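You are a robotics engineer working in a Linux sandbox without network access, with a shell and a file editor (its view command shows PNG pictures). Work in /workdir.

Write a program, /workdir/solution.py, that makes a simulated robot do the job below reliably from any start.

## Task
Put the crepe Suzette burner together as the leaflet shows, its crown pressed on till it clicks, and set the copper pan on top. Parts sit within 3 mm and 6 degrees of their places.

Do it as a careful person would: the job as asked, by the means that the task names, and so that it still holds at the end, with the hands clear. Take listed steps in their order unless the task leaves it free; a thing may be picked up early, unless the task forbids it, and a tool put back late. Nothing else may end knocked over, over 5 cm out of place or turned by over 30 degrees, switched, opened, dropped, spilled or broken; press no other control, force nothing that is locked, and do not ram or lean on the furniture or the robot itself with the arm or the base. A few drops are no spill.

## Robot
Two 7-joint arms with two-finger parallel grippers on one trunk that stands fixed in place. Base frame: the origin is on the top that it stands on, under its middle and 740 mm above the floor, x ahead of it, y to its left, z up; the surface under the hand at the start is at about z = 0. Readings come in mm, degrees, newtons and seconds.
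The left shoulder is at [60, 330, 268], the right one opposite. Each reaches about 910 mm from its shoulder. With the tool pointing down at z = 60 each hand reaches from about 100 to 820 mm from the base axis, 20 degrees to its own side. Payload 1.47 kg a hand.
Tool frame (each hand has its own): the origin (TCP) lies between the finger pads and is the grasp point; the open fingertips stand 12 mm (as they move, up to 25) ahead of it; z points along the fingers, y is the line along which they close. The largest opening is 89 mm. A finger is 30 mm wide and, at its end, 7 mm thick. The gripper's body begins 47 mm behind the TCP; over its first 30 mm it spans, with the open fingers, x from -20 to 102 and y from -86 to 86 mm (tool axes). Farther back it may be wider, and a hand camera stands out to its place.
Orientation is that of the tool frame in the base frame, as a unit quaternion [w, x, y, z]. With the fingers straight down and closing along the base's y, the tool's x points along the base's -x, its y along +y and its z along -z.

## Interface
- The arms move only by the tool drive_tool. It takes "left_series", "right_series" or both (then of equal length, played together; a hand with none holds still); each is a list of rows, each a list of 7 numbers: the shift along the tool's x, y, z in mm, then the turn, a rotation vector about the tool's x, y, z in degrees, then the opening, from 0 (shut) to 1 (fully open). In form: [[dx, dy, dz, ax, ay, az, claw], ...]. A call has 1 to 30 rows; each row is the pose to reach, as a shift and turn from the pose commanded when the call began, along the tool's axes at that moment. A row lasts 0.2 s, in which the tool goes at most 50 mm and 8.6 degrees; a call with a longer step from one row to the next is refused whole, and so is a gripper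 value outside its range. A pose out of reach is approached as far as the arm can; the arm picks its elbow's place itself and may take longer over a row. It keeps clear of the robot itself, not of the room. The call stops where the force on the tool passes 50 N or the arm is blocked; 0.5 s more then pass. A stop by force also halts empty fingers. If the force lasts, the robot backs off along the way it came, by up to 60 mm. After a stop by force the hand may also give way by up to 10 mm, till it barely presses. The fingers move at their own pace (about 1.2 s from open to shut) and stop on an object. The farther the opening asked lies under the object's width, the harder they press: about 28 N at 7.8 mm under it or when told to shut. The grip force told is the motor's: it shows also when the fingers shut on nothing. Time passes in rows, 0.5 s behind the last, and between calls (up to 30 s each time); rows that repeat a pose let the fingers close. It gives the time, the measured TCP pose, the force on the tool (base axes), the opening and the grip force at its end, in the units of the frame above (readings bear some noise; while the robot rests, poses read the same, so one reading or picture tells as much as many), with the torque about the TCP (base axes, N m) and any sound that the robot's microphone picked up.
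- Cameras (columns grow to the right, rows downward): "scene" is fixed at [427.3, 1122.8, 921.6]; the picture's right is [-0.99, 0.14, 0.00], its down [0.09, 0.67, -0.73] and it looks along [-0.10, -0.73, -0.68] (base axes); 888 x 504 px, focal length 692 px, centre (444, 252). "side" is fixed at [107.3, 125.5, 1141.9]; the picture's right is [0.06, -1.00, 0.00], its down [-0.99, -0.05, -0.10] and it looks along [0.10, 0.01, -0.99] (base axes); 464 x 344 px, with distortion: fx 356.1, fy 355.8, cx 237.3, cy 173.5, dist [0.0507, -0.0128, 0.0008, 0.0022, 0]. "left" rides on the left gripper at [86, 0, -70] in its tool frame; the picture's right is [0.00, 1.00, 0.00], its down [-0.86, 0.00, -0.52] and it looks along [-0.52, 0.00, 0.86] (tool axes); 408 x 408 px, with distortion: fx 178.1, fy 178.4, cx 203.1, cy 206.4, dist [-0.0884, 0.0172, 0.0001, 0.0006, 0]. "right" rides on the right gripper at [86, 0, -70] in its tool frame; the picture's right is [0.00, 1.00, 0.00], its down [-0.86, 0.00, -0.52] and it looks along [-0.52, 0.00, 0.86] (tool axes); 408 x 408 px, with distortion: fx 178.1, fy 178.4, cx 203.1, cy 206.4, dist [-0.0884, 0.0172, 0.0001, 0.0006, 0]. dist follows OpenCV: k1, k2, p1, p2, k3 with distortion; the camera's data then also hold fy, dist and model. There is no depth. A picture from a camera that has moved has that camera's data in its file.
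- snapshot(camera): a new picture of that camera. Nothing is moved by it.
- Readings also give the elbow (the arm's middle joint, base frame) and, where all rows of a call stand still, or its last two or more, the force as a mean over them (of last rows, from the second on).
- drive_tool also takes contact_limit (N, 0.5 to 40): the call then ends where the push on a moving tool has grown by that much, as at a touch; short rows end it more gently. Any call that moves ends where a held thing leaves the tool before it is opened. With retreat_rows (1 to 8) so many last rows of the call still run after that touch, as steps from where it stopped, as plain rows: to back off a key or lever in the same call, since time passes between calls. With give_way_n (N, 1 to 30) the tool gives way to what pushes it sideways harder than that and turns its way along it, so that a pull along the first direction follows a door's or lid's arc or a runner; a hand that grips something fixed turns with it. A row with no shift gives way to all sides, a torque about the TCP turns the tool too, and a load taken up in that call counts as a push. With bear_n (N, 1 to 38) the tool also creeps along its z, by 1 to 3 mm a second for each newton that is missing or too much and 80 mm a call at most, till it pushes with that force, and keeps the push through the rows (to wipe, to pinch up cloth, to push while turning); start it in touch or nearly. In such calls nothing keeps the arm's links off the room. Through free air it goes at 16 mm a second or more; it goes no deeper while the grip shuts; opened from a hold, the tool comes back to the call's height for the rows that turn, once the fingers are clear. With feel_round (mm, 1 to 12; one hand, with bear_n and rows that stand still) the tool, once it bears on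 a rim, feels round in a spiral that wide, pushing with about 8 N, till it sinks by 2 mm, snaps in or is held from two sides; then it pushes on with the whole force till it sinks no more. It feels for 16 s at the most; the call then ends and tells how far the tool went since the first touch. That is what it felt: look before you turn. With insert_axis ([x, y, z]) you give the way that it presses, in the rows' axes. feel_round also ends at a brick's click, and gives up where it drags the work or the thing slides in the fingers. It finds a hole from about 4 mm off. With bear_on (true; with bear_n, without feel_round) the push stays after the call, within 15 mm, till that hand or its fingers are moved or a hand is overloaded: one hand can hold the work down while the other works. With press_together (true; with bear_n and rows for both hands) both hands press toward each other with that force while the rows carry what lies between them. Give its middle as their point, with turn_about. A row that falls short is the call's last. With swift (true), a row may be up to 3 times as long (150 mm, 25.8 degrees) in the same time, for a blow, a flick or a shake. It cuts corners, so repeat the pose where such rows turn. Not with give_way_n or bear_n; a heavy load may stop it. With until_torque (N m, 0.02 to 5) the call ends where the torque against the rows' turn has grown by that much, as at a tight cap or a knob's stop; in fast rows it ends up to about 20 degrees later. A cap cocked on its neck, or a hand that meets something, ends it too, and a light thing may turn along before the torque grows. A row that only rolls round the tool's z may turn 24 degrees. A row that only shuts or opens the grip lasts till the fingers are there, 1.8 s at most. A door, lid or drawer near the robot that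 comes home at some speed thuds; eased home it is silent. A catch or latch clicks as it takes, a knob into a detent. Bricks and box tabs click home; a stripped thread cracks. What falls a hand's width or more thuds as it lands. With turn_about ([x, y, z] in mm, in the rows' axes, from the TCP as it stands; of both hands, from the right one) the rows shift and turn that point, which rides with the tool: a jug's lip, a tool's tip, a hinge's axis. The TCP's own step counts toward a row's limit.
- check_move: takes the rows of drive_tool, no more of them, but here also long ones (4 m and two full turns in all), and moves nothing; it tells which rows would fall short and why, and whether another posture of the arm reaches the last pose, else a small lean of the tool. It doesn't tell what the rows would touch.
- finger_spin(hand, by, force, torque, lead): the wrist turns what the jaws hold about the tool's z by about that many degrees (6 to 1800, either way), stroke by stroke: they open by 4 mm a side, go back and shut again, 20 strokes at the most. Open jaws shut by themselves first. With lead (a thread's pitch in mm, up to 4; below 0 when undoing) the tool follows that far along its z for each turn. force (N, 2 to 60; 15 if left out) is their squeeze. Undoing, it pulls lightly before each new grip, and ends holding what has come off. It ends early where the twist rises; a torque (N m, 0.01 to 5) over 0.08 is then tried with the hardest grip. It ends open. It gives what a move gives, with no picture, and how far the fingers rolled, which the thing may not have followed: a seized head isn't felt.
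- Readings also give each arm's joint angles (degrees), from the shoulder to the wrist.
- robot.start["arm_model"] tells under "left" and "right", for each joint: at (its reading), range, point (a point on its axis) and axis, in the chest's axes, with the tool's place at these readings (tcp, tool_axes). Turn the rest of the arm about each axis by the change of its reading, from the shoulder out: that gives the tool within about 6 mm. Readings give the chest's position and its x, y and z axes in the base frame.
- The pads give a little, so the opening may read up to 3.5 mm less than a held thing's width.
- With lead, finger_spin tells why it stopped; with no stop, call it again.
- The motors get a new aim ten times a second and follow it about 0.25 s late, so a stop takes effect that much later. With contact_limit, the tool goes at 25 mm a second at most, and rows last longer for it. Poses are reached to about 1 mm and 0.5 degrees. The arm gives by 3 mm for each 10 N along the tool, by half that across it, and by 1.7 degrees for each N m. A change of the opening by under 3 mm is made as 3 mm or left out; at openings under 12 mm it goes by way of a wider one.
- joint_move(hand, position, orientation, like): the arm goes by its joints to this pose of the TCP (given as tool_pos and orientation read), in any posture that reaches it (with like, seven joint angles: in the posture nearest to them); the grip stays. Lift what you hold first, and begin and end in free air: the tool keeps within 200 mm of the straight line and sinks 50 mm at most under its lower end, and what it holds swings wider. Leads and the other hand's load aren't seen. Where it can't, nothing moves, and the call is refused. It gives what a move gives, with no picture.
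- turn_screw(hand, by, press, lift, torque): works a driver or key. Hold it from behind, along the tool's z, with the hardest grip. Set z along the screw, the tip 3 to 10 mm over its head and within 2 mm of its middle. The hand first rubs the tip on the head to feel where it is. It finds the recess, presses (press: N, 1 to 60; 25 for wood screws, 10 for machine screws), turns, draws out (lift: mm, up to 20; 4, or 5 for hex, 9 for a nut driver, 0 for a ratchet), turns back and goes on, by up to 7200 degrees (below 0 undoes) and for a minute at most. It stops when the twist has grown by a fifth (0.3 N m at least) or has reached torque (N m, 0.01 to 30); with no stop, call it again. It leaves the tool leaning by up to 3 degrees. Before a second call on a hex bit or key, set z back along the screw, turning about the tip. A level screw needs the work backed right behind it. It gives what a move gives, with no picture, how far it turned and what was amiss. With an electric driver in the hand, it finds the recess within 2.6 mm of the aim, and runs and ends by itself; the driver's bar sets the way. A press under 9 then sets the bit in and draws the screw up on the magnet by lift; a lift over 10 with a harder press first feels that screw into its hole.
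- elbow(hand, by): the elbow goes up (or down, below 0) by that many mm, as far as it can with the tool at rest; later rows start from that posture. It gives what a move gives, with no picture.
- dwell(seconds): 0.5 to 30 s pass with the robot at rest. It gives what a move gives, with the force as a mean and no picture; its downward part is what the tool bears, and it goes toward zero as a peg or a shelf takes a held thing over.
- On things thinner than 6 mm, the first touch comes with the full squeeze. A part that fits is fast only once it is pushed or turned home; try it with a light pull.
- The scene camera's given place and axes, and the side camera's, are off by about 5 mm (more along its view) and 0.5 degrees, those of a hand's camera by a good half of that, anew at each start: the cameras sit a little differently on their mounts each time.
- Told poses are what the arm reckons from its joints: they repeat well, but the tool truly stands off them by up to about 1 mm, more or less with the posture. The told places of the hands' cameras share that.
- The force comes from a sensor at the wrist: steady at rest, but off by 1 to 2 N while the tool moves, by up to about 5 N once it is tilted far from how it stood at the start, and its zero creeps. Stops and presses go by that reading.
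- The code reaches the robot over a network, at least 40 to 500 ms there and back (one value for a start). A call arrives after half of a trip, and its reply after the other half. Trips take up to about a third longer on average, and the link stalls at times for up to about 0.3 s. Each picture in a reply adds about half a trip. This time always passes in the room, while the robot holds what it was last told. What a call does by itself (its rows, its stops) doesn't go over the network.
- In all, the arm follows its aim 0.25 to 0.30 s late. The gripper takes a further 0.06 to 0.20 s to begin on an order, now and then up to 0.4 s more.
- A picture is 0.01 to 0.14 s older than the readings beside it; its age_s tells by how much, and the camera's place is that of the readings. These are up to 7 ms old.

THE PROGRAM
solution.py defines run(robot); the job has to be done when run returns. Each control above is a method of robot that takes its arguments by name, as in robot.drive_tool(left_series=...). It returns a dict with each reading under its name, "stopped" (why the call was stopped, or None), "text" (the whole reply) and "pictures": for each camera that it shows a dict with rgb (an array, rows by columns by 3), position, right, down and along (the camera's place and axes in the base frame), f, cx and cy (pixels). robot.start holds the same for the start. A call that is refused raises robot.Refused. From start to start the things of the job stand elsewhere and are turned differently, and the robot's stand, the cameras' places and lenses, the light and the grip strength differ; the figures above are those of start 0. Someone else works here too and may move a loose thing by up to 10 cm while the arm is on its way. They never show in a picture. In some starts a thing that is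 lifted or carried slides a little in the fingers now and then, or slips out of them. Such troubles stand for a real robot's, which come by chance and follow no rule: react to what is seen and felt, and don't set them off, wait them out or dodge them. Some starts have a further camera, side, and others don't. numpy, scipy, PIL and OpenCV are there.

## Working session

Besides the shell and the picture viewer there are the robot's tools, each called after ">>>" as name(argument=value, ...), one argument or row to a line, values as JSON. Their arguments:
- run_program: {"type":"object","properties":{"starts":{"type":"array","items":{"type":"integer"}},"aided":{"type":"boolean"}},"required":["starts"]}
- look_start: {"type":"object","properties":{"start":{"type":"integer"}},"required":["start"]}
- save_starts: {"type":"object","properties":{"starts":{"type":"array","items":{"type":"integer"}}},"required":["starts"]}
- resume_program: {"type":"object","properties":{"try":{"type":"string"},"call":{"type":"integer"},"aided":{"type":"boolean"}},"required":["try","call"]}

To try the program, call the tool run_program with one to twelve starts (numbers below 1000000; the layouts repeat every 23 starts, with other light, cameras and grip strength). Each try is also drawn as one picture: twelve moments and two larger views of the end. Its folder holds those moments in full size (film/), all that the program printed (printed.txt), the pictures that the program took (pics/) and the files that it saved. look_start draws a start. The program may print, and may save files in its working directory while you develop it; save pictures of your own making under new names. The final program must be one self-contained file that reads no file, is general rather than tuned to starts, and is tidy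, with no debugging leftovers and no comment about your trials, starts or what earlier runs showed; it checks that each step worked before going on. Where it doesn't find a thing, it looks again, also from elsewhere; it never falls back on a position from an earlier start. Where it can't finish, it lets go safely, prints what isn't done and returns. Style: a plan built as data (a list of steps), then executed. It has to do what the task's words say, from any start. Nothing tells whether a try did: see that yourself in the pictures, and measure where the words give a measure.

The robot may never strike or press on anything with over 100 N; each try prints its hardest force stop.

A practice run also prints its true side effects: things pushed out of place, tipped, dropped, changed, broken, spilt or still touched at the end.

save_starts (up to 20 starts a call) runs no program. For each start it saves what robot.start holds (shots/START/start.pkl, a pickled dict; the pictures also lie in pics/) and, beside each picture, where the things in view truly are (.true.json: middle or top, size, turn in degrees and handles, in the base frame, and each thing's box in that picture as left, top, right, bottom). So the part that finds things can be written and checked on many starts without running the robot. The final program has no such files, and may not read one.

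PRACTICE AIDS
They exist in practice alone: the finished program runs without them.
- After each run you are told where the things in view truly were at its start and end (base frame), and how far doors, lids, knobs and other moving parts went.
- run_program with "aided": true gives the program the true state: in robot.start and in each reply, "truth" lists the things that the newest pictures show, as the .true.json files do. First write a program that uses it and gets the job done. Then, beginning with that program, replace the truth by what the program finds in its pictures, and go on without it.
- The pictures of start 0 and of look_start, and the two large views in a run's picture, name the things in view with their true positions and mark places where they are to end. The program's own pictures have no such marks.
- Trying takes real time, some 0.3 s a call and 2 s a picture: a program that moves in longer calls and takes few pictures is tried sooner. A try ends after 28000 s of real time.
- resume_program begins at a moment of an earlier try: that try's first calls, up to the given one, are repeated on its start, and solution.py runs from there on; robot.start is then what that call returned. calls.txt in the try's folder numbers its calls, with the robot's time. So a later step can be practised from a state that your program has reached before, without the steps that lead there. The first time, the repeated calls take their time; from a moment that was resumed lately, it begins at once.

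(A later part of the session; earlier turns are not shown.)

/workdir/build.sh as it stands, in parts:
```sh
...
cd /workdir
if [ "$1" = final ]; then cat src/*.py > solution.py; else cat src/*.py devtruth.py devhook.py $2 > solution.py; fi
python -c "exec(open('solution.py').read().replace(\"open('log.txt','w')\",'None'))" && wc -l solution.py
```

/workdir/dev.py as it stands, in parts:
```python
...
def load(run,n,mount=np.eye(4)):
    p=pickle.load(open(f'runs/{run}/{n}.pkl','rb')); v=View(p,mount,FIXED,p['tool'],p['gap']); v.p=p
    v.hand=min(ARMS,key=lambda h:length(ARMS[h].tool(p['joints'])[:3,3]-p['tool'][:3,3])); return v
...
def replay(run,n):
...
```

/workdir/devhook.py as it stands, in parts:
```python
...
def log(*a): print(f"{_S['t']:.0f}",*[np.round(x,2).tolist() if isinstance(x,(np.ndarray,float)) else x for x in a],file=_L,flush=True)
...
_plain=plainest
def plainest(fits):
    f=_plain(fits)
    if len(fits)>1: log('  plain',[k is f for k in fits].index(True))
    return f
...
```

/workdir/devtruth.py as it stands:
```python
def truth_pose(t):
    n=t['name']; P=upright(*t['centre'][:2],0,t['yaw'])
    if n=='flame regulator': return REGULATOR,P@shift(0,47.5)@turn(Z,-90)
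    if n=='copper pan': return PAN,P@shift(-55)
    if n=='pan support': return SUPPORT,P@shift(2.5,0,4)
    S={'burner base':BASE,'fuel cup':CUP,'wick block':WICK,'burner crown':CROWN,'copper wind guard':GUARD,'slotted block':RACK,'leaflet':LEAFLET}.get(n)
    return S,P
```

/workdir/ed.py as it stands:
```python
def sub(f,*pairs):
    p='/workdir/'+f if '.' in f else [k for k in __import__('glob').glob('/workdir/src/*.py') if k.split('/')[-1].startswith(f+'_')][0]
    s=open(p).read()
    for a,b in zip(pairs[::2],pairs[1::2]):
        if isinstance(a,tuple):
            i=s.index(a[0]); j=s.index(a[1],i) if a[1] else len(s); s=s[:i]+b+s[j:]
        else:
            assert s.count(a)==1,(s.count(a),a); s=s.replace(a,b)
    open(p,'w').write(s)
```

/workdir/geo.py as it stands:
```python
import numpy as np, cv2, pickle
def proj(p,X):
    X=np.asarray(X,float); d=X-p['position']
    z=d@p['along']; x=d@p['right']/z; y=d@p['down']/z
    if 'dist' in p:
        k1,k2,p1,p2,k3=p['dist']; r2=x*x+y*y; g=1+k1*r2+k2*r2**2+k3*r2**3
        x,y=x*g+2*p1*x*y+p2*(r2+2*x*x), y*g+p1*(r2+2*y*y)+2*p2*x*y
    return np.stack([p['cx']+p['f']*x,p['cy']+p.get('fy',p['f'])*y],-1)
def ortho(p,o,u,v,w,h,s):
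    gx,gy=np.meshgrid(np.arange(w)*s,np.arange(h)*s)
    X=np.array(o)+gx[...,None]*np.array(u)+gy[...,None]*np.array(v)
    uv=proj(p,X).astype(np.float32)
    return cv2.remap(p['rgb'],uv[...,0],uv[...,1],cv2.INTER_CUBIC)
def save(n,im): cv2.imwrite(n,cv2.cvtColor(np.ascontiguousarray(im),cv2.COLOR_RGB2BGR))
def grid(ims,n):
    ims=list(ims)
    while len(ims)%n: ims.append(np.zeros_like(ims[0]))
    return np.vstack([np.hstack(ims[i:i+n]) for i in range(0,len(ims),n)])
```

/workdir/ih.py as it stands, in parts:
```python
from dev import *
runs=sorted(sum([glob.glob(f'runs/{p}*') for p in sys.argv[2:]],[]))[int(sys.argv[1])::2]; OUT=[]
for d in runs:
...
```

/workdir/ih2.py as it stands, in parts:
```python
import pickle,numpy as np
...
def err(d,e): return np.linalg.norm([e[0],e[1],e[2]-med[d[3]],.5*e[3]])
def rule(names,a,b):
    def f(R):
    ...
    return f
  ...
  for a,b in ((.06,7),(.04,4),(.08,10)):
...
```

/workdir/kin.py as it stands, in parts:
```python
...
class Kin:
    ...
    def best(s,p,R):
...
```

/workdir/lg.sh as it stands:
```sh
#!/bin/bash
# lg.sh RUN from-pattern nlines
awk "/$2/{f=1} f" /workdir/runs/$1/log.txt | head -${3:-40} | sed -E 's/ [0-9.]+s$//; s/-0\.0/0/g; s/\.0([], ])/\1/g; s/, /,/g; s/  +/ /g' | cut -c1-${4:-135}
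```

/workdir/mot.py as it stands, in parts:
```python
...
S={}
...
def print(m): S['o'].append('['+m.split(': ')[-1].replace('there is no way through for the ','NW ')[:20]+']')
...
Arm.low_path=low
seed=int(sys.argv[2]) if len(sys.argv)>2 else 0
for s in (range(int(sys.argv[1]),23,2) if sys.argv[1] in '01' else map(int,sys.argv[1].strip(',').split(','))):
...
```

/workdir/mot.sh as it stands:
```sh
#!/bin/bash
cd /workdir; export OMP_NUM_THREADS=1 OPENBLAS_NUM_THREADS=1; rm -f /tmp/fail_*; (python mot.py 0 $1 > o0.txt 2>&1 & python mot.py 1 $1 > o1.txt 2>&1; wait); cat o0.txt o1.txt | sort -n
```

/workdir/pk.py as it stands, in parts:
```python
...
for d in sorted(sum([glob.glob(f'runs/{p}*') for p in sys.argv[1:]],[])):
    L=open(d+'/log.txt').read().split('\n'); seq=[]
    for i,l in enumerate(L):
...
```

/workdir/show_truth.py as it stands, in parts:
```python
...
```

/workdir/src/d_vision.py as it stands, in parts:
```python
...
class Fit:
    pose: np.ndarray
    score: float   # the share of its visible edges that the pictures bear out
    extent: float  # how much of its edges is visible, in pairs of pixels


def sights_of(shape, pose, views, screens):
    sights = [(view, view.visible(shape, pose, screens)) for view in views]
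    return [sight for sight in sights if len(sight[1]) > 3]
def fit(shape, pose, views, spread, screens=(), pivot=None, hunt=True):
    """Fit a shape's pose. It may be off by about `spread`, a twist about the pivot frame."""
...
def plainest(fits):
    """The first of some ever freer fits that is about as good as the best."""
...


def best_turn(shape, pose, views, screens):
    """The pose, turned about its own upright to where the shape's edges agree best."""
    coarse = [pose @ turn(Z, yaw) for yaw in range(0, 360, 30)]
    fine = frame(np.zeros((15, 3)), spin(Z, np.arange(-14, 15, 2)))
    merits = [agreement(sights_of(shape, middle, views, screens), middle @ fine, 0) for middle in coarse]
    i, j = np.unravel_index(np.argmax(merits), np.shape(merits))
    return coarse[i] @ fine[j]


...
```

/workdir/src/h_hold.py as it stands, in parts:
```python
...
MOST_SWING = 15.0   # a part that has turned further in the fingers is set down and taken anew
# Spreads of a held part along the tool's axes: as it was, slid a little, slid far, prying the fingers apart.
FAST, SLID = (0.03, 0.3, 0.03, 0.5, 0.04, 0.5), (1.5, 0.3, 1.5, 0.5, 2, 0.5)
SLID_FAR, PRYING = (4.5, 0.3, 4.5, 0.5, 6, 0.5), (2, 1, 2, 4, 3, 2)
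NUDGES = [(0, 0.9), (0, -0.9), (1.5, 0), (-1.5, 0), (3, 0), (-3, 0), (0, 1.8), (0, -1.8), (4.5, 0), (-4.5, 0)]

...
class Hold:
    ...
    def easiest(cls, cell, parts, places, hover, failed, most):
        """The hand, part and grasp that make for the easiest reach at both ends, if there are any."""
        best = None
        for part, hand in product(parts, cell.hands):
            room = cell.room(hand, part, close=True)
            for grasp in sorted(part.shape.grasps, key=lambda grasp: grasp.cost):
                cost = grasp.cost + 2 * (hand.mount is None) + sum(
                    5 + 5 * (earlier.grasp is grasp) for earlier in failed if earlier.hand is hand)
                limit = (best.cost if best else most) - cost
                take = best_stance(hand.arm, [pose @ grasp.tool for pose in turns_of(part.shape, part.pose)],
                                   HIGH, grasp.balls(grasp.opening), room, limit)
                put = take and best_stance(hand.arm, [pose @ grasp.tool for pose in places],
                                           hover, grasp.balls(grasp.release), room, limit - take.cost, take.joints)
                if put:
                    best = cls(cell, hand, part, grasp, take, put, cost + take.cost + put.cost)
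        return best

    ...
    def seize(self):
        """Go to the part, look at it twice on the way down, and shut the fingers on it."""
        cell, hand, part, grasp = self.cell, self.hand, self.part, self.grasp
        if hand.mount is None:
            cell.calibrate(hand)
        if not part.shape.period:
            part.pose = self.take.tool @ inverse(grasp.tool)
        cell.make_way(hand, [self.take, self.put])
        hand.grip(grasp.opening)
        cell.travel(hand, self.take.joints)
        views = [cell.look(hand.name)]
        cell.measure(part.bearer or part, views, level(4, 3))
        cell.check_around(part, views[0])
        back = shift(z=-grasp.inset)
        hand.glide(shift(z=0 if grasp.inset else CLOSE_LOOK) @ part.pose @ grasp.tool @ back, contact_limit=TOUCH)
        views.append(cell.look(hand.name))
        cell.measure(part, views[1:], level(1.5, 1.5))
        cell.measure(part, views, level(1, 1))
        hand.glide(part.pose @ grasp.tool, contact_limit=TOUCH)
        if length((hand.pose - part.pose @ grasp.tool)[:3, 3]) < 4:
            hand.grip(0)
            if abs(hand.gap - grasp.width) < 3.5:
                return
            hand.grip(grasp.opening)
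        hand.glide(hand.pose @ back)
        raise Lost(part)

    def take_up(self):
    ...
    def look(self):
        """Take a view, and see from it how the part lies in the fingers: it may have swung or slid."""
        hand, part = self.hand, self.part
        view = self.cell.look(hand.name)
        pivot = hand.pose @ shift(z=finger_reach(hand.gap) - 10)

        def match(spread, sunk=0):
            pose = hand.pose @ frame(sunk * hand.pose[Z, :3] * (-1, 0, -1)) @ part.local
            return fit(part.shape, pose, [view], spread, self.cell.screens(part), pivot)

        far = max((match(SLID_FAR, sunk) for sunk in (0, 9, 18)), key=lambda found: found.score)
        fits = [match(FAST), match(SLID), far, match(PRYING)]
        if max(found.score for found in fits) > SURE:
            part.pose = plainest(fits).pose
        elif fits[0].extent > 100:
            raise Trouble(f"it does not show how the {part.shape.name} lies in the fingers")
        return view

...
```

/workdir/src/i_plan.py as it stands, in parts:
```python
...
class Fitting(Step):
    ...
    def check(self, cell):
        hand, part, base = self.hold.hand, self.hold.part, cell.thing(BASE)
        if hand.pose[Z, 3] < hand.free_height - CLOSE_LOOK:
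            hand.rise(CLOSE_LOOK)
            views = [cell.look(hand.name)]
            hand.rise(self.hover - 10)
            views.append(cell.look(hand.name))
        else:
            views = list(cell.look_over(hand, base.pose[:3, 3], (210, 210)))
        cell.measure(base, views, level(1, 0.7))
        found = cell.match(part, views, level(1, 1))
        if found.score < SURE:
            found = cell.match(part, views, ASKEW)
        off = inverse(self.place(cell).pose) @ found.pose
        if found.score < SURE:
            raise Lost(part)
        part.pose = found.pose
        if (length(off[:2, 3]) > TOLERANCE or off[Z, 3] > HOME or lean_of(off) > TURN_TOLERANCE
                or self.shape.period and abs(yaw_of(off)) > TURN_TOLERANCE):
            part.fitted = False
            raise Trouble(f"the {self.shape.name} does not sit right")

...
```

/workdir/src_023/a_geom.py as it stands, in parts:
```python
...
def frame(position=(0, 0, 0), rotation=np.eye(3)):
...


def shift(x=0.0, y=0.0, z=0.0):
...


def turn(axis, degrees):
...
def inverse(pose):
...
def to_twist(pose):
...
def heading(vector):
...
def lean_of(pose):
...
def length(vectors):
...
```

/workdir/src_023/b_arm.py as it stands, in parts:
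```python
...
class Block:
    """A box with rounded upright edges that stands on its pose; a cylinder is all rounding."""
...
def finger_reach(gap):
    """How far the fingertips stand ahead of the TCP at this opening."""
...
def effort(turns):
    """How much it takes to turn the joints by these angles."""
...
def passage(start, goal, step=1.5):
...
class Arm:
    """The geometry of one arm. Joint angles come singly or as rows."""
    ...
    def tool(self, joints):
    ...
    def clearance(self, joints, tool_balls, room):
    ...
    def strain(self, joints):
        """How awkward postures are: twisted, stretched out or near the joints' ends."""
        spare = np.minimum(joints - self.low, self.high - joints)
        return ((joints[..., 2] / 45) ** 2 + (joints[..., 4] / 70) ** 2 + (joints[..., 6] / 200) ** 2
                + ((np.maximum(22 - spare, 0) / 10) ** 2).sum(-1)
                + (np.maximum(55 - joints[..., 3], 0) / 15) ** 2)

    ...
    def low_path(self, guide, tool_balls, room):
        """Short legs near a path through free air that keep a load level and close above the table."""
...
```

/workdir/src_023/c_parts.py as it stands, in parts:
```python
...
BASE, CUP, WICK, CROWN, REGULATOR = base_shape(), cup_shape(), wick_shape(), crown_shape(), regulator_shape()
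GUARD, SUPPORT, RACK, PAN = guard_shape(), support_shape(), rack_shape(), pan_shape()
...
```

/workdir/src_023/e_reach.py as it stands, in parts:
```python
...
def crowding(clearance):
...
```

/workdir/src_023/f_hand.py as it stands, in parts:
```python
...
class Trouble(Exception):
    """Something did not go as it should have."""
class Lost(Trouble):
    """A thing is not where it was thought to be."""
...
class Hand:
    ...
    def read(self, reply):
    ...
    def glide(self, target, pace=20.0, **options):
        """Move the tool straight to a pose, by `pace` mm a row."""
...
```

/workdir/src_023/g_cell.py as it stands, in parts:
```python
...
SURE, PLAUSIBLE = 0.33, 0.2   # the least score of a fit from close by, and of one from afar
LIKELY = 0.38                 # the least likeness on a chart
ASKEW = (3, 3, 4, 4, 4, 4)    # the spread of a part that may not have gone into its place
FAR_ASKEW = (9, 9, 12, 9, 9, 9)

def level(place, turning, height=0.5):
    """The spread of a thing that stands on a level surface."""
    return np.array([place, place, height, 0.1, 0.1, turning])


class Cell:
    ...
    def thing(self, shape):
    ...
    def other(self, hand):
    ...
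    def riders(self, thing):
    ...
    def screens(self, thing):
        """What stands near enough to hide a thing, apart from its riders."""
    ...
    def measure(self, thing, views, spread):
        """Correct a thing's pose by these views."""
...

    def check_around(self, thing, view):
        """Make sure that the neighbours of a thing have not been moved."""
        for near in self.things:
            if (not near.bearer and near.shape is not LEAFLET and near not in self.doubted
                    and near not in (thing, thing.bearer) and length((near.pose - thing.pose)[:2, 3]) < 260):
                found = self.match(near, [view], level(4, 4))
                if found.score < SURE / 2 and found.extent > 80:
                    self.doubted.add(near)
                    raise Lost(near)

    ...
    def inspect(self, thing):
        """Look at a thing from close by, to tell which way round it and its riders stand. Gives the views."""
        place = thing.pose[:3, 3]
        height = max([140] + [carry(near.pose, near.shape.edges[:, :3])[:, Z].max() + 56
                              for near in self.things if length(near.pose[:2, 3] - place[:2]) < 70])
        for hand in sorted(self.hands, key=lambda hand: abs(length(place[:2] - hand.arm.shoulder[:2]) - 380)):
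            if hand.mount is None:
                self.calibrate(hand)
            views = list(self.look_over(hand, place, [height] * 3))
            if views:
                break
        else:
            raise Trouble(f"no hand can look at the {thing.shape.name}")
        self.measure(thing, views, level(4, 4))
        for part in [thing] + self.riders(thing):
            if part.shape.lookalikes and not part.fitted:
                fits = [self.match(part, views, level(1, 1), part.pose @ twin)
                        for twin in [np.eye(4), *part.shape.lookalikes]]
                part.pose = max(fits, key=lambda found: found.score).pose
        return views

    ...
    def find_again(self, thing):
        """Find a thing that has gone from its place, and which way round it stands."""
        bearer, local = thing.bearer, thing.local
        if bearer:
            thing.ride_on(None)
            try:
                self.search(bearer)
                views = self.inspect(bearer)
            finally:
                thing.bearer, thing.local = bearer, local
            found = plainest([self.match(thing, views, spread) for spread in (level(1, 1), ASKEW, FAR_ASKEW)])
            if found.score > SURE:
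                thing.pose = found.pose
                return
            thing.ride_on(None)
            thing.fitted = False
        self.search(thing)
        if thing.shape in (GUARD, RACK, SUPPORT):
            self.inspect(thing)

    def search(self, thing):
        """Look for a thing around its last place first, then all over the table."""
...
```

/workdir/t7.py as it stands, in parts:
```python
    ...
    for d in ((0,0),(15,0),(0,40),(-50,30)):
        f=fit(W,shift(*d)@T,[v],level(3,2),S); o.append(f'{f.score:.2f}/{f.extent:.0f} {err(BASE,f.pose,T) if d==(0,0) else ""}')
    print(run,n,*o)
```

```bash
cd /workdir; cat >> ih2.py <<'EOF'
names=['fast','sunk0','sunk','slid','far','pry']; f=rule(['fast','sunk','slid','far','pry'],.06,7)
for d in D:
    if d[3]!='pan' and err(d,f(d[5]))>3.3: print(*d[:4],'was',round(err(d,d[4]),1),*[f'{n}:{d[5][n][0]:.2f}/{err(d,d[5][n][2]):.1f}' for n in names],f(d[5]))
EOF
python ih2.py | tail -n +25
```

```text
020_start5 53 3 regulator was 7.5 fast:0.49/7.5 sunk0:0.67/3.8 sunk:0.67/3.8 slid:0.65/2.6 far:0.67/2.4 pry:0.65/2.4 [ 0.8  1.7  3.6 -1. ]
023_start10 93 5 support was 3.5 fast:0.64/3.5 sunk0:0.63/3.4 sunk:0.63/3.4 slid:0.63/3.3 far:0.62/9.9 pry:0.63/3.1 [ 0.6 -3.  -1.  -2.8]
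023_start13 113 2 support was 4.4 fast:0.71/4.4 sunk0:0.72/5.0 sunk:0.72/5.0 slid:0.69/6.1 far:0.69/6.1 pry:0.73/5.6 [-2.5  3.6  0.5 -0.1]
023_start18 94 1 support was 12.1 fast:0.15/12.0 sunk0:0.32/15.7 sunk:0.32/15.7 slid:0.29/10.8 far:0.53/4.9 pry:0.29/11.2 [1.  3.9 2.6 1.3]
023_start18 95 2 support was 4.4 fast:0.50/4.5 sunk0:0.56/4.1 sunk:0.56/4.1 slid:0.67/1.9 far:0.61/2.9 pry:0.66/2.2 [1.1 3.3 2.  1. ]
023_start18 138 4 support was 4.4 fast:0.35/4.4 sunk0:0.61/5.0 sunk:0.61/5.0 slid:0.69/1.7 far:0.52/3.9 pry:0.71/1.8 [-2.9  0.2  3.8 -1.4]
019_start12 80 5 support was 3.9 fast:0.53/3.9 sunk0:0.62/4.6 sunk:0.67/3.8 slid:0.68/5.2 far:0.62/5.2 pry:0.67/4.3 [-3.7  0.2 -1.3  0.3]
019_start12 81 6 support was 3.6 fast:0.52/3.6 sunk0:0.72/4.1 sunk:0.72/4.1 slid:0.71/4.4 far:0.73/4.9 pry:0.69/4.1 [-4.1 -0.1 -0.7  0.7]
019_start5 74 3 guard was 17.3 fast:0.14/17.1 sunk0:0.25/8.2 sunk:0.25/8.2 slid:0.72/6.6 far:0.69/6.5 pry:0.79/6.6 [ 4.8 -2.6  4.5 -0. ]
019_start9 33 4 block was 3.6 fast:0.73/3.6 sunk0:0.72/3.2 sunk:0.79/2.4 slid:0.80/2.5 far:0.79/1.8 pry:0.80/2.2 [ 0.7  0.8  4.9 -1.7]
020_start3 90 3 support was 2.6 fast:0.42/2.6 sunk0:0.70/3.6 sunk:0.70/3.6 slid:0.69/4.3 far:0.70/4.2 pry:0.70/4.3 [-3.6  0.4 -0.1 -0.4]
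020_start3 91 4 support was 3.7 fast:0.63/3.7 sunk0:0.63/3.7 sunk:0.63/3.7 slid:0.63/3.8 far:0.63/3.8 pry:0.63/3.8 [-3.4  1.3 -0.6  0.3]
020_start3 92 5 support was 3.8 fast:0.53/3.8 sunk0:0.59/4.1 sunk:0.59/4.1 slid:0.59/4.4 far:0.57/3.8 pry:0.56/4.6 [-3.8  0.2 -0.7  0.4]
020_start3 93 6 support was 3.7 fast:0.58/3.8 sunk0:0.58/4.0 sunk:0.59/4.0 slid:0.60/4.4 far:0.56/5.1 pry:0.62/4.7 [-3.3  1.6 -1.  -0.7]
020_start3 94 7 support was 4.3 fast:0.53/4.3 sunk0:0.56/4.5 sunk:0.56/4.5 slid:0.55/4.2 far:0.53/5.3 pry:0.52/5.0 [-4.2  0.7 -0.3  0.5]
022_start12 56 5 regulator was 3.3 fast:0.08/3.2 sunk0:0.28/9.2 sunk:0.43/13.1 slid:0.53/1.3 far:0.58/1.3 pry:0.56/1.3 [  2.2   1.9 -12.3  -3.9]
022_start12 58 7 regulator was 3.3 fast:0.07/3.7 sunk0:0.23/2.2 sunk:0.75/15.6 slid:0.25/2.2 far:0.14/8.7 pry:0.31/0.9 [  0.4   0.7 -15.   -5.1]
022_start9 22 3 cup was 5.8 fast:0.09/5.8 sunk0:0.67/3.4 sunk:0.67/3.4 slid:0.74/2.9 far:0.72/2.9 pry:0.71/2.9 [-3.  -1.6  0.7 -0. ]
```

```bash
cd /workdir; sed -i "s/^for names in (.*/for names in (['fast','slid','far','pry'],['fast','sunk0','slid','far','pry'],['fast','sunk0','far','pry'],['fast','sunk0','slid','pry','far']):/" ih2.py; python ih2.py | head -13
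```

```text
                                             ['cup', 'block', 'crown', 'regulator', 'guard', 'support', 'pan']
fast,slid,far,pry                   0.06  7 1.84/3  1.77/4  1.41/0  1.44/2  1.76/3  2.00/19 3.90/40
fast,slid,far,pry                   0.04  4 1.91/5  1.77/4  1.41/0  1.45/1  1.75/3  2.04/21 3.87/37
fast,slid,far,pry                   0.08 10 1.82/2  1.75/4  1.41/0  1.43/2  1.76/3  2.00/21 3.86/39
fast,sunk0,slid,far,pry             0.06  7 1.76/2  1.72/4  1.41/0  1.47/3  1.77/3  1.88/14 3.94/41
fast,sunk0,slid,far,pry             0.04  4 1.82/3  1.72/4  1.41/0  1.47/2  1.75/3  1.88/14 3.90/38
fast,sunk0,slid,far,pry             0.08 10 1.75/2  1.72/4  1.40/0  1.46/3  1.77/3  1.88/16 3.88/40
fast,sunk0,far,pry                  0.06  7 1.76/2  1.72/4  1.39/0  1.47/3  1.76/3  1.88/15 3.90/41
fast,sunk0,far,pry                  0.04  4 1.91/5  1.87/5  1.39/0  1.45/2  1.75/3  1.91/15 3.87/38
fast,sunk0,far,pry                  0.08 10 1.75/2  1.72/4  1.39/0  1.46/3  1.76/3  1.89/16 3.84/40
fast,sunk0,slid,pry,far             0.06  7 1.76/2  1.72/4  1.41/0  1.47/3  1.77/3  1.88/14 3.87/40
fast,sunk0,slid,pry,far             0.04  4 1.82/3  1.72/4  1.41/0  1.47/2  1.75/3  1.88/14 3.85/37
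fast,sunk0,slid,pry,far             0.08 10 1.75/2  1.72/4  1.40/0  1.46/3  1.77/3  1.88/16 3.86/40
```

```bash
cd /workdir; cat > t1.py <<'EOF'
from ed import sub
sub('h',
('# Spreads of a held','NUDGES ='),
'''# Spreads of a held part (y between the fingers, z downwards): as it was, sunk, slid and swung, prying them apart.
FAST, SUNK = (0.03, 0.3, 0.03, 0.5, 0.04, 0.5), (0.4, 0.3, 4, 0.5, 1, 0.5)
SWUNG, PRYING = (4.5, 0.3, 4.5, 0.5, 6, 0.5), (2, 1, 2, 4, 3, 2)
''',
('''        pivot = hand.pose @ shift(z=finger_reach(hand.gap) - 10)''','''        if max(found.score'''),
'''        pivot = hand.pose @ shift(z=finger_reach(hand.gap) - 10) @ turn(Y, heading(-hand.pose[Z, [Z, X]]))

        def match(spread, sunk=0):
            pose = frame(sunk * pivot[:3, Z]) @ part.pose
            return fit(part.shape, pose, [view], spread, self.cell.screens(part), pivot)

        swung = max((match(SWUNG, sunk) for sunk in (0, 9, 18)), key=lambda found: found.score)
        fits = [match(FAST), match(SUNK), swung, match(PRYING)]
''')
EOF
python t1.py; cat > ck.py <<'EOF'
from dev import *
import re
runs=sorted(sum([glob.glob(f'runs/{p}*') for p in sys.argv[2:]],[]))[int(sys.argv[1])::2]; OUT=[]
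for d in runs:
    L=open(d+'/log.txt').read().split('\n')
    for i,l in enumerate(L):
        if ' DONE ' in l or 'not sit right' in l:
            m=re.search(r'fit (\w+) v\[(\d+), (\d+)\]',L[i-1])
            if not m: continue
            c,v1=replay(d[5:],int(m[2])); c,v2=replay(d[5:],int(m[3])); V=[v1,v2]; base=c.thing(BASE)
            part=min([t for t in c.riders(base) if t.shape.name.endswith(m[1])],key=lambda t:length((t.pose-v2.tool)[:2,3]))
            c.measure(base,V,level(1,.7)); F=[c.match(part,V,sp) for sp in (level(1,1),ASKEW,FAR_ASKEW)]; k=[f is plainest(F) for f in F].index(True)
            OUT.append((m[1],F[0].score,F[0].extent))
            if k or F[0].score<.5 or 'DONE' not in l: print(d[5:],m[3],m[1],l.split()[1],k,*[f'{f.score:.2f}/{f.extent:.0f}' for f in F],to_twist(inverse(part.pose)@F[k].pose).round(1),flush=True)
for s in {o[0] for o in OUT}: print(s,np.percentile([o[1] for o in OUT if o[0]==s],[0,10,50]).round(2),end=';')
EOF
export OMP_NUM_THREADS=1; time (python ck.py 0 019 020 022 023 > o0.txt 2>&1 & python ck.py 1 019 020 022 023 > o1.txt 2>&1; wait); cat o0.txt o1.txt | tail -40
```

```text
019_start2 104 pan DONE 1 0.71/1002 0.78/1002 0.79/1001 [ 0.3 -0.3  0.   0.4  0.2  0.1]
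023_start18 91 support PRINT 2 0.30/196 0.43/192 0.69/228 [-20.6   1.1   1.1   0.9  -3.4   0.2]
block [0.62 0.64 0.72];guard [0.58 0.64 0.77];support [0.3  0.58 0.72];pan [0.71 0.77 0.82];regulator [0.61 0.62 0.86];crown [0.71 0.78 0.82];cup [0.81 0.81 0.85];019_start12 104 support DONE 1 0.67/179 0.80/177 0.74/141 [ 3.  -0.  -3.1 -0.2 -1.1 -0. ]
022_start12 89 support DONE 1 0.61/149 0.71/191 0.66/149 [ 2.  -0.9 -1.4 -0.2 -2.8  0.3]
022_start12 107 support DONE 1 0.59/137 0.73/142 0.71/129 [ 2.2 -0.5 -2.3 -0.7 -0.7 -0.3]
crown [0.69 0.71 0.82];cup [0.74 0.77 0.79];regulator [0.55 0.58 0.77];pan [0.73 0.75 0.81];guard [0.62 0.63 0.69];support [0.54 0.59 0.71];block [0.62 0.65 0.7 ];
real	1m23.909s
user	2m25.875s
sys	0m2.456s
```

```bash
cd /workdir; cat > t1.py <<'EOF'
from ed import sub
sub('d',
'''    extent: float  # how much of its edges is visible, in pairs of pixels
''','''    extent: float  # how much of its edges is visible, in pairs of pixels

    def __lt__(self, other):
        return self.score < other.score
''',
('def plainest(fits):','def best_turn'),
'''def plainest(fits, slack=0.06):
    """The first of some ever freer fits that is about as good as the best."""
    return next(found for found in fits if found.score > max(fits).score - slack - 7 / (found.extent + 20))


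''')
sub('g',
('ASKEW = (3','\n\ndef level'),
'''ASKEW = [(3, 3, 4, 4, 4, 4), (9, 9, 12, 9, 9, 9)]  # spreads of a part that may not have gone into its place
''',
'''    def check_around(self''','''    def seating(self, part, views):
        """Fit a part that rides on another: where it is thought to sit, unless it clearly lies askew."""
        askew = max(self.match(part, views, spread) for spread in ASKEW)
        return plainest([self.match(part, views, level(1, 1)), askew], 0.15)

    def check_around(self''',
'''plainest([self.match(thing, views, spread) for spread in (level(1, 1), ASKEW, FAR_ASKEW)])''','self.seating(thing, views)',
'''                fits = [self.match(part, views, level(1, 1), part.pose @ twin)
                        for twin in [np.eye(4), *part.shape.lookalikes]]
                part.pose = max(fits, key=lambda found: found.score).pose
''','''                part.pose = max(self.match(part, views, level(1, 1), part.pose @ twin)
                                for twin in [np.eye(4), *part.shape.lookalikes]).pose
''')
sub('h',
'''        swung = max((match(SWUNG, sunk) for sunk in (0, 9, 18)), key=lambda found: found.score)
        fits = [match(FAST), match(SUNK), swung, match(PRYING)]
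        if max(found.score for found in fits) > SURE:
''','''        fits = [match(FAST), match(SUNK), max(match(SWUNG, sunk) for sunk in (0, 9, 18)), match(PRYING)]
        if max(fits).score > SURE:
''')
sub('i',
'''        found = cell.match(part, views, level(1, 1))
        if found.score < SURE:
            found = cell.match(part, views, ASKEW)
''','''        found = cell.seating(part, views)
''')
sub('devhook.py','def plainest(fits):\n    f=_plain(fits)','def plainest(fits,*a):\n    f=_plain(fits,*a)')
EOF
python t1.py; ./lg.sh 023_start18 'set the pan on top' 30 150 | grep -v plain | head -16; grep -n "PRINT.*support 1" runs/023_start18/log.txt
```

```text
818 ===== set the pan on top
818 --- choice right cost 4.4 grasp 0 tilt 39.8
823 joint l [361.5,40,333.1] F [0,0,0] gap 20 q [46,-12,-2,112,-1,79,-61] dq 1.95 
825 joint l [299.9,265.5,343.1] F [0,0,-1] gap 20 q [14,-45,0,135,0,90,0] dq 0.6 
828 drive r [-55.7,-760.7,395] F [0,1,0] gap 12 
830 joint r [289,-836.1,286.8] F [0,0,0] gap 12 q [-75,29,6,67,9,98,-20] dq 0.61 
832 joint r [585.3,-628.1,139.4] F [0,0,-1] gap 12 q [-46,63,15,39,17,105,-40] dq 1.49 
832 fit pan v[143] s0.76 e519 d[9,6,0,0.1,-0.1,0.7] err[-1.6 1.1 z0/0 y0.3 t0.1/0]
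836 drive r [588,-641.8,102.1] F [0,0,-1] gap 12 
836 fit pan v[144] s0.87 e438 d[-0.1,-0.1,0.2,0,0,-0.2] err[-1.7 1.2 z0.2/0 y0.1 t0.0/0]
836 fit pan v[143,144] s0.80 e959 d[0.1,0.1,0.2,0,0,-0.1] err[-1.6 1.1 z0.2/0 y0 t0.1/0]
841 drive r [590.8,-641.2,44] F [0,-1,3] gap 12.8 STOP stopped in row 4 (right hand): the force on the tool changed 
843 drive r [590.1,-644.3,49.1] F [0,0,0] gap 12 
843 PRINT set the pan on top: the copper pan is not where it was
844 drive r [588.1,-642.6,111.4] F [1,0,0] gap 12 
846 drive r [587.2,-642,132.6] F [0,0,0] gap 12 
509:473 PRINT set pan support 1 in its notch: the pan support does not sit right
537:506 PRINT set pan support 1 in its notch: the pan support is not where it was
606:601 PRINT set pan support 1 in its notch: the right hand cannot reach the place
```

```bash
cd /workdir; grep -n " 83[0-9]\.[0-9] s" runs/023_start18/calls.txt; sed -n '/^843 PRINT/,$p' runs/023_start18/log.txt | grep -v "fit\|plain\|held" | head -16 | cut -c1-140; python - <<'EOF'
from dev import *
c,v=replay('023_start18',143); p=c.thing(PAN); g=PAN.grasps[0]; h=c.hands[1]
T=p.pose@g.tool; print(T[:3,3],(T@shift(z=-34))[:3,3],h.pose[:3,3], to_twist(inverse(h.pose)@T@shift(z=-34)))
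EOF
```

```text
399:399 830.5 s joint_move
400:400 832.3 s joint_move
401:401 832.7 s snapshot
402:402 836.5 s drive_tool
403:403 837.0 s snapshot
843 PRINT set the pan on top: the copper pan is not where it was
844 drive r [588.1, -642.6, 111.4] F [1.0, -0.0, 0.0] gap 12.0  
846 drive r [587.2, -642.0, 132.6] F [0.0, 0.0, -0.0] gap 12.0  
848 joint r [538.0, -531.8, 240.3] F [0.0, -0.0, -1.0] gap 12.0 q [-31, 22, 10, 84, -4, 89, 0] dq 0.29  
853 joint r [620.1, -517.4, 240.1] F [0.0, 0.0, -0.0] gap 12.0 q [-24, 18, 2, 95, 15, 61, 111] dq 1.73  
853   cand pan l0.86 [585.51, -543.99] err[0.4 0.1 z0.0/0.0 y-2.0 t0.0/0]
853 --- choice right cost 6.84 grasp 36 tilt 39.8
856 drive r [620.4, -517.6, 240.1] F [0.0, 0.0, -0.0] gap 12.0  
860 joint r [498.1, -578.0, 138.4] F [0.0, 1.0, 1.0] gap 12.0 q [-32, 7, -8, 132, 65, 39, -23] dq 4.95  
865 drive r [479.5, -584.4, 53.9] F [1.0, 1.0, 0.0] gap 12.0  
868 drive r [499.1, -577.1, 27.1] F [0.0, 0.0, 0.0] gap 12.0  
870 drive r [500.2, -577.1, 28.8] F [2.0, 1.0, 3.0] gap 4.4  
873 drive r [498.8, -578.1, 55.3] F [0.0, 1.0, -5.0] gap 4.4  
876 joint r [445.4, -492.0, 46.6] F [1.0, 1.0, -4.0] gap 4.4 q [-32, 12, -5, 141, 70, 43, -50] dq 1.33  
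878 joint r [418.7, -410.5, 46.3] F [0.0, 0.0, -5.0] gap 4.4 q [-28, 7, -1, 148, 64, 45, -54] dq 4.07  
880 joint r [362.9, -392.9, 151.6] F [1.0, -0.0, -4.0] gap 4.4 q [-32, -23, -4, 158, 46, 58, -35] dq 1.48  
[ 586.02 -629.27   29.16] [ 587.4  -651.05   55.24] [ 584.04 -629.09  140.52] [ 2.05 71.65 51.27  0.04  0.18  0.08]
```

```bash
cd /workdir; cat > solution.py <<'EOF'
import numpy as np
def run(robot):
    t=np.array([2.05,71.65,51.27,0,0,0]); rows=[[*(t*min(r/5,1)).tolist(),12/89] for r in range(1,7)]
    r=robot.check_move(right_series=rows); print(r['text'][:600])
    r=robot.drive_tool(right_series=rows,contact_limit=8); print(r['stopped'],r['text'][:900]); print([k for k in r])
EOF
```

```text
(no output)
```

>>> resume_program(
  try="023_start18",
  call=401,
)

```text
start 18: the program ran to its end; ended at 837 s after 2 calls; force stops 0; side effects: none; picture: runs/024_start18/film.png
truly, at the start (base frame, mm): burner base middle [284.0, -241.0, 36.0], turned -49.0 degrees; fuel cup middle [151.0, -155.0, 18.0], turned 145.0 degrees; wick block middle [208.0, -80.0, 27.0], turned -100.0 degrees; flame regulator middle [332.0, -27.0, 8.0], turned 73.0 degrees; copper wind guard middle [429.0, -397.0, 42.0], turned -135.0 degrees; pan support middle [128.0, -23.0, 29.0], turned -40.0 degrees; pan support middle [156.0, 12.0, 29.0], turned -40.0 degrees; pan support middle [185.0, 46.0, 29.0], turned -40.0 degrees; copper pan middle [570.0, -602.0, 22.0], turned -106.0 degrees; burner crown middle [69.0, -103.0, 7.0], turned -157.0 degrees; leaflet middle [622.0, -34.0, 133.0], turned -43.0 degrees; slotted block middle [158.0, 10.0, 8.0], turned -40.0 degrees
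truly, at the end (base frame, mm): burner base middle [284.0, -241.0, 36.0], turned -49.0 degrees; fuel cup middle [285.0, -242.0, 42.0], turned 110.0 degrees; wick block middle [284.0, -243.0, 55.0], turned -88.0 degrees; flame regulator middle [248.0, -275.0, 72.0], turned -49.0 degrees; copper wind guard middle [285.0, -241.0, 58.0], turned -47.0 degrees; pan support middle [232.0, -224.0, 95.0], turned 162.0 degrees; pan support middle [326.0, -202.0, 95.0], turned 43.0 degrees; pan support middle [298.0, -295.0, 95.0], turned -77.0 degrees; copper pan middle [570.0, -602.0, 22.0], turned -106.0 degrees; burner crown middle [285.0, -242.0, 57.0], turned -175.0 degrees; bag of sugar middle [238.0, 408.0, 69.0], turned -55.0 degrees; slotted block middle [158.0, 10.0, 8.0], turned -39.0 degrees
right hand would fall short: row 5, 6 (row 5: the arm is stretched; short by 18.0 mm and 0.0 degrees; no clear posture reaches the last pose from here; it does with the tool turned by [1.0, -11.0, -10.0] degrees about the base axes)
None time: 836.8
left_tool_pos: [300.5, 265.6, 343.1]
left_orientation: [-0.002, 0.991, -0.131, 0.0]
left_force: [-0.1, 0.1, -0.1]
left_torque: [-0.01, -0.02, 0.01]
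left_finger_gap: 20.0
left_grip_force: 0.1
left_joint angles: [14.2, -44.9, 0.6, 134.9, 0.2, 89.9, -0.4]
left_elbow: [-105.2, 371.1, 513.1]
right_tool_pos: [586.9, -645.6, 70.4]
right_orientation: [-0.34, 0.94, 0.029, -0.011]
right_force: [0.8, 0.4, -1.3]
right_torque: [0.1, 0.09, 0.07]
right_finger_gap: 12.0
right_grip_force: 0.0
right_joint angles: [-48.0, 76.6, 25.1, 27.3, 5.4, 104.7, -39.3]
right_elbow: [274.3, -534.9, 290.0]
right hand out of reach, approached as far as the arm can: row 5 (row 5: the arm is stretched; short by 18.0 mm and 0.0 degrees)
right joints allow a turn about the tool's z of: [220.0, -140.0]
chest position: [0.1, -0.1, 268.1]
chest axes: [[1.0, 0.0, 0.0], [0.0, 1.0, 0.0], [0.0, 0.0, 1.0]]
['stopped', 'text', 'time', 'left_tool_pos', 'left_orientation', 'left_force', 'left_torque', 'left_finger_gap', 'left_grip_force', 'left_joint angles', 'left_elbow', 'right_tool_pos', 'right_orientation', 'right_force', 'right_torque', 'right_finger_gap', 'right_grip_force', 'right_joint angles', 'right_elbow', 'right hand out of reach, approached as far as the arm can', "right joints allow a turn about the tool's z of", 'chest position', 'chest axes', 'pictures']
```

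```bash
cd /workdir; cat > t1.py <<'EOF'
from ed import sub
sub('b','(np.maximum(55 - joints[..., 3], 0) / 15) ** 2','(np.maximum(68 - joints[..., 3], 0) / 8) ** 2')
sub('h',
'5 + 5 * (earlier.grasp is grasp)','3 + 5 * (earlier.grasp is grasp)',
'''        hand.glide(hand.pose @ back)
        raise Lost(part)
''','''        hand.glide(hand.pose @ back)
        raise Trouble(f"the fingers have missed the {part.shape.name}")
''')
EOF
python t1.py; ./mot.sh
```

```text
0 cL6 bL4 cL3 rL2 gL3 sL6 sL4 sL6 pR7 | way4020 high0.36 lean2 x138 n89 none0 t0/25
1 cL5 bL8 cL6 rL2 gL1 sL6 sR7 sR4 pR4 | way5057 high0.35 lean17 x-35 n115 none0 t1/34
2 cL8 bL3 cL1 rL8 gL1 sL3 sL4 sL3 pR5 | way3706 high0.51 lean1 x40 n71 none0 t0/26
3 cR2 bL5 cL4 rR7 gR1 sL4 sL5 sL4 pR10^/ | way6086 high0.69 lean80 x143 n81 none0 t1/25
4 cL5 bL3 cL3 rL7 gL0 sR4 sR7 sR9/ pR5 | way4789 high0.47 lean64 x166 n87 none0 t1/23
5 cL3 bL3 cL1^ rL5 gR5 sR3 sR5 sL3 pR4 | way3883 high0.38 lean2 x32 n84 none0 t2/34
6 cR4 bR2 cR6 rR3 gL1 sR3 sL16/ sL20 sR1 pL5 | way5714 high0.55 lean103 x31 n107 none0 t1/30
7 cL3 bL2 cL1 rL8 gL1 sL3 sL3 sL3 pL2 | way4507 high0.37 lean6 x115 n74 none0 t0/21
8 cL7 bL3 cL2 rL3 gL1 sL3 sR3 sL5 pR6 | way4376 high0.34 lean2 x-0 n88 none0 t1/30
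9 cR6 bR3 cL9 rR1 gR4 sR3 sR4 sR3 pR4 | way4965 high0.33 lean2 x28 n92 none0 t0/25
10 cR2 bL5 cL3 rL2 gL1 sL3 sL4^ sR5 pR3 | way3586 high0.45 lean1 x179 n69 none0 t0/25
11 cR3 bL6 cL1 rR5 gR1 sL3 sL3 sL4 pL6 | way3140 high0.55 lean5 x122 n67 none0 t0/24
12 cR3 bL5 cL3 rL9/ gR1 sL6 sL5 sL4 pR11 | way4843 high0.48 lean57 x182 n91 none0 t0/25
13 cL6^ bL2 cL6 rL1 gL0 sR6 sL7 sL6 pR6 | way5170 high0.51 lean25 x-22 n98 none0 t3/30
14 cL5 bL3 cL1 rL3 gL1 sL6 sL6 sL9 pL12 | way4303 high0.44 lean3 x108 n75 none0 t1/25
15 cR5 bR3 cL3 rL1 gR4 sL5 sL4^ sL6 pR9 | way4292 high0.44 lean2 x16 n89 none0 t1/30
16 cL4 bL5 cL1 rL4 gL1 sL3 sL3 sL4 pR5 | way3356 high0.46 lean1 x184 n70 none0 t0/27
17 cR5 bL6 cL4 rR4 gL1 sL3 sL4 sL3 pL13 | way3441 high0.48 lean2 x143 n71 none0 t0/24
18 cL3 bL2 cL1 rL5 gR1 sL3 sR4 sL7 pR7 | way3637 high0.38 lean3 x69 n82 none0 t1/30
19 cL7 bL4 cL4 rL5 gL1 sL4 sL5 sL5 pR11 | way4344 high0.45 lean5 x114 n80 none0 t1/24
20 cL7 bL4 cL1 rL3 gL1 sL3 sL4 sL3 pR13 | way3472 high0.41 lean2 x136 n70 none0 t1/25
21 cL6 bL3 cL1 rL4 gL1 sL5 sL5 sL6 pL11^/ | way4352 high0.59 lean37 x157 n72 none0 t1/26
22 cL5 bL3 cL2 rR3 gL1 sL4 sL3 sL4 pR6 | way3952 high0.42 lean2 x162 n82 none0 t0/26
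```

```bash
cd /workdir; cat > t4.py <<'EOF'
import sys
src=open('mot.py').read().replace("seed=int(","""_low2=Arm.low_path
def low2(s,guide,*a):
    r=_low2(s,guide,*a); P=s.tool(np.vstack([passage(a,b,7) for a,b in zip(guide,guide[1:])])); L=np.degrees(np.arccos(np.clip(P[:,Z,:3]@P[-1,Z,:3],-1,1))).max()
    if not r or L>25:
        builtins.print(S['o'][-1],'ok' if r else 'none','lean',round(L))
        for q in guide: T=s.tool(q); builtins.print('   ',q.round().astype(int),T[:3,3].round(),round(heading(T[:3,Y])),round(180-lean_of(T)))
    return r
Arm.low_path=low2
seed=int(""")
exec(src)
EOF
python t4.py 3,21,12,4
```

```text
pR10^ none lean 80
    [-20  41  15  92  17  78 -53] [ 554. -293.   57.] -51 40
    [-24  35  21  90  16  86 -48] [ 554. -293.  139.] -51 40
    [  32   12   26   93  152   39 -101] [429. 280. 570.] 13 113
    [ 39  30  15  89 111  22 -34] [522. 272. 290.] -115 74
    [ 66   9  21 122 109 -26 -27] [250. 170. 206.] -89 44
    [ 71  17  23 113 116 -34  -2] [199. 194. 189.] -127 40
3 cR2 bL5 cL4 rR7 gR1 sL4 sL5 sL4 pR10^/ | way6086 high0.69 lean80 x143 n81 none0 t1/25
cL6 ok lean 40
    [-65 -17  -1 163   0  49   1] [157. 540.  66.] -24 15
    [-65 -30   0 156   0  68   1] [157. 540. 148.] -24 15
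    [-49 -56  22 124  -4  94  35] [270. 432. 448.] -19 26
    [ 12 -13  46 140   7  64 -16] [235.  55. 142.] -158 15
gL1 ok lean 32
    [ 72   5   0 132   0  43  43] [194. -93. 113.] -119 0
    [ 72  -3   0 126   0  57  43] [194. -93. 195.] -119 0
    [ 52 -40   5 105  -6  85  39] [250.  73. 570.] -109 32
    [ 55 -15   0 138   0  57 -73] [280.  20. 196.] 142 0
sL6 ok lean 53
    [-39 -22  -3 165  17  64  24] [229. 402.  85.] -13 30
    [-43 -34  -1 158  16  82  28] [229. 402. 167.] -13 30
    [-28 -64  15 130  -6  97  25] [241. 384. 438.] -42 25
    [ 32 -27  28 153 -23  48 -85] [305.  84. 183.] 112 30
pL11^ none lean 37
    [  43   34   19  127   -6  -17 -103] [ 323. -221.   57.] 105 40
    [  34   22   29  128   -3   -6 -103] [ 323. -221.  139.] 105 40
    [ 39  10  28 120  -3  10 -66] [ 309. -252.  262.] 145 42
    [ 43  -5  22  95  -4  71 -49] [ 289. -138.  434.] 157 19
    [ 62  25   3  92  -6 103  83] [263. -31. 189.] -72 40
21 cL6 bL3 cL1 rL4 gL1 sL5 sL5 sL6 pL11^/ | way4352 high0.59 lean37 x157 n72 none0 t1/23
rL9 ok lean 57
    [ 72 -35 -63 167 131 -42 -55] [219. 362.  56.] -19 0
    [ 65 -48 -48 160 142 -62 -61] [219. 362. 138.] -19 0
    [  30  -26   -6  157   -4   50 -143] [338. 208. 143.] 100 0
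12 cR3 bL5 cL3 rL9/ gR1 sL6 sL5 sL4 pR11 | way4843 high0.48 lean57 x182 n91 none0 t0/23
sR9 ok lean 64
    [ 32  20   0 116   0  43 -45] [502. -59.  81.] -13 0
    [ 32  13   0 112   0  55 -45] [502. -59. 163.] -13 0
    [101 -47 -42 155 148 -68 -31] [ 205. -251.  179.] -156 0
pR5 ok lean 38
    [-66  21   4 124  41  60 -52] [ 356. -643.   57.] -130 40
    [-61  11  -3 122  39  70 -46] [ 356. -643.  139.] -130 40
    [-42   6 -10 130  53  94 -87] [ 406. -448.  211.] -51 68
    [-21  -8  -4 134  12  92 -74] [ 303. -388.  189.] -44 40
4 cL5 bL3 cL3 rL7 gL0 sR4 sR7 sR9/ pR5 | way4789 high0.47 lean64 x166 n87 none0 t1/22
```

```bash
cd /workdir; cat > t1.py <<'EOF'
from ed import sub
sub('b','''                + (np.maximum(68 - joints[..., 3], 0) / 8) ** 2)''','''                + (np.maximum(68 - joints[..., 3], 0) / 8) ** 2
                + (np.maximum(20 - abs(joints[..., 5]), 0) / 10) ** 2)''',
'twisted, stretched out or near','twisted, straight at elbow or wrist, or near')
sub('e','''        costs = costs + effort(options - like) / 60
''','''        wrist_flips = options[:, 5] * like[5] < 0
        costs = costs + effort(options - like) / 60 + 5 * wrist_flips
''',
'''    cost = max(costs.min(), (arm.strain(stroke) + crowding(arm.clearance(stroke, balls, room))).max())
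''','''    along = arm.strain(stroke) + crowding(arm.clearance(stroke, balls, room))
    cost = costs.min() + along.max() - along[0]
''')
EOF
python t1.py; ./mot.sh
```

```text
0 cL6 bL4 cL3 rL2 gL3 sL6 sL4 sL6 pR7 | way4020 high0.36 lean2 x138 n89 none0 t0/25
1 cL6 bL9 cL6 rL2 gL1 sL6 sR7 sR4 pR4 | way5057 high0.35 lean17 x-35 n116 none0 t2/36
2 cL8 bL3 cL1 rL8 gL1 sL3 sL4 sL3 pR5 | way3699 high0.51 lean1 x33 n71 none0 t0/26
3 cR2 bL5 cL4 rR7 gR1 sL4 sL5 sL4 pL13/ | way5783 high0.68 lean57 x143 n87 none0 t3/26
4 cL5 bL3 cL3 rL7 gL0 sR4 sR7 sR9 pR5 | way4364 high0.32 lean3 x166 n86 none0 t1/25
5 cL3 bL3 cL1^ rL5 gR5 sR3 sR5 sL3 pR4 | way3883 high0.38 lean2 x32 n84 none0 t2/33
6 cR4 bR2 cR6 rR3 gL1 sR3 sL19 sL22 sR3^ pL5 | way4074 high0.41 lean3 x31 n90 none0 t1/31
7 cL4 bL2 cL1 rL8 gL1 sL3 sL3 sL3 pL2 | way4507 high0.37 lean6 x115 n74 none0 t0/20
8 cL7 bL3 cL2 rL3 gL1 sL3 sR3 sL5 pR6 | way4520 high0.33 lean2 x-0 n89 none0 t1/28
9 cR7 bR3 cL9 rR1 gR4 sR3 sR4 sR3 pR5 | way4928 high0.33 lean2 x28 n91 none0 t0/23
10 cR2 bL5 cL3 rL2 gL1 sL3 sL4^ sR5 pR3 | way3655 high0.42 lean1 x179 n70 none0 t0/24
11 cR3 bL6 cL1 rR5 gR1 sL3 sL3 sL4 pL9 | way3371 high0.55 lean3 x122 n70 none0 t1/22
12 cR3 bL5 cL3 rL9 gR1 sL6 sL5 sL4 pR13 | way4118 high0.35 lean3 x182 n90 none0 t0/24
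13 cL6^ bL2 cL6 rL1 gL0 sR6 sL7 sL6 pR6 | way5170 high0.51 lean25 x-22 n98 none0 t3/28
14 cL5 bL3 cL1 rL3 gL1 sL6 sL6 sL9 pL12 | way4168 high0.43 lean3 x108 n72 none0 t0/24
15 cR5 bR3 cL3 rL1 gR4 sL5 sL4^ sL6 pR9 | way4292 high0.44 lean2 x16 n89 none0 t1/28
16 cL4 bL5 cL1 rL4 gL1 sL3 sL3 sL4 pR5 | way3303 high0.46 lean1 x184 n70 none0 t0/26
17 cR5 bL6 cL4 rR4 gL1 sL3 sL4 sL3 pL13 | way3441 high0.48 lean2 x143 n71 none0 t0/23
18 cL3 bL2 cL1 rL5 gR1 sL3 sR4 sL7 pR7 | way3637 high0.38 lean3 x69 n82 none0 t1/29
19 cL8^/ bL4 cL4 rL5 gL1 sL4 sL5 sL5 pR11 | way4828 high0.53 lean32 x114 n80 none0 t2/28
20 cL7 bL4 cL1 rL3 gL1 sL3 sL4 sL3 pL13 | way3323 high0.41 lean2 x136 n63 none0 t0/23
21 cL6 bL3 cL1 rL4 gL1 sL5 sL5 sL6 pR18^/ | way4847 high0.59 lean46 x157 n81 none0 t1/27
22 cL5 bL3 cL2 rR3 gL1 sL4 sL3 sL4 pR6 | way3952 high0.42 lean2 x162 n82 none0 t0/26
```

```bash
cd /workdir; cat > t4.py <<'EOF'
import sys
src=open('mot.py').read().replace("seed=int(","""_low2=Arm.low_path
def low2(s,guide,*a):
    r=_low2(s,guide,*a); P=s.tool(np.vstack([passage(a,b,7) for a,b in zip(r,r[1:])])) if r else None
    L=np.degrees(np.arccos(np.clip(P[:,Z,:3]@P[-1,Z,:3],-1,1))).max() if r else 99
    if L>15: pickle.dump((s.side,guide,a[0],[vars(b) for b in a[1]]),open(f"fails/low_{S['s']}_{len(S['o'])}.low",'wb'))
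    return r
Arm.low_path=low2
seed=int(""")
exec(src)
EOF
export OMP_NUM_THREADS=1; (python t4.py 3,21,19,6 > o0.txt & python t4.py 13,5,10,15,1 > o1.txt; wait); cat > t5.py <<'EOF'
from dev import *
for f in sorted(glob.glob('fails/*.low')):
    side,guide,balls,room=pickle.load(open(f,'rb')); room=[Block(**b) for b in room]; a=ARMS['left' if side>0 else 'right']
    t=time.time(); r=a.low_path(guide,balls,room); print(f[10:-4],end=' ')
    if len(sys.argv)>1: print(*[f'{q.round().astype(int)} {a.tool(q)[:3,3].round()} c{a.clearance(q,balls,room):.0f}' for q in (guide[0],guide[-1])],end=' ')
    if r: P=a.tool(np.vstack([passage(x,y,7) for x,y in zip(r,r[1:])])); print(len(r),'lean',np.degrees(np.arccos(np.clip(P[:,Z,:3]@P[-1,Z,:3],-1,1))).max().round(),'top',P[:,Z,3].max().round(),end=' ')
    print(f'{time.time()-t:.1f}s')
EOF
python t5.py v
```

```text
10_7 [ -7 -25   0 168   0  37  88] [325. 362.  81.] c15 [ 36  -4   0 129   0  54 132] [412.  78. 179.] c31 4.1s
13_1 [ 69  25  36 120 -44  43 -77] [ -22. -180.   66.] c23 [ 69  37   5  78 -10  79 -25] [ 263. -212.  142.] c26 0.7s
15_7 [ 45 -16  27 160  12  35 153] [169.  38.  80.] c14 [ 60  14  15 109  -4  58  40] [ 199. -177.  178.] c24 4.9s
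19_1 [-14  33   2  97   0  65   5] [575. 434.  66.] c8 [ 51 -27   8 155   6  66   6] [178. 118. 142.] c42 3.9s
1_2 [106 -34  -3 171   0  73   3] [ 28. 222.  92.] c18 [ 63  23  52 109 -47  77 -47] [   1. -162.  162.] c16 10 lean 17.0 top 201.0 0.7s
21_9 [  -8  -15   59  164  -37   44 -131] [ 300. -231.   56.] c8 [ 15 -14  18 143  51  63 -31] [286. -20. 188.] c43 1.3s
3_9 [ 87  40 -27 104 -45  25  10] [ 406. -211.   56.] c45 [-36 -42 -11 162  24  85 136] [243. 358. 188.] c20 11 lean 57.0 top 423.0 0.9s
5_3 [ 73   2   0 148   0  29   2] [172. -28.  51.] c33 [ 71  22   0 104   0  54  -4] [ 245. -195.  135.] c34 3.9s
6_9 [ 69  -3   0 150   0  33   9] [189.  11.  72.] c39 [ 34  -4   0 130   0  54  99] [417. -87. 180.] c31 4.6s
```

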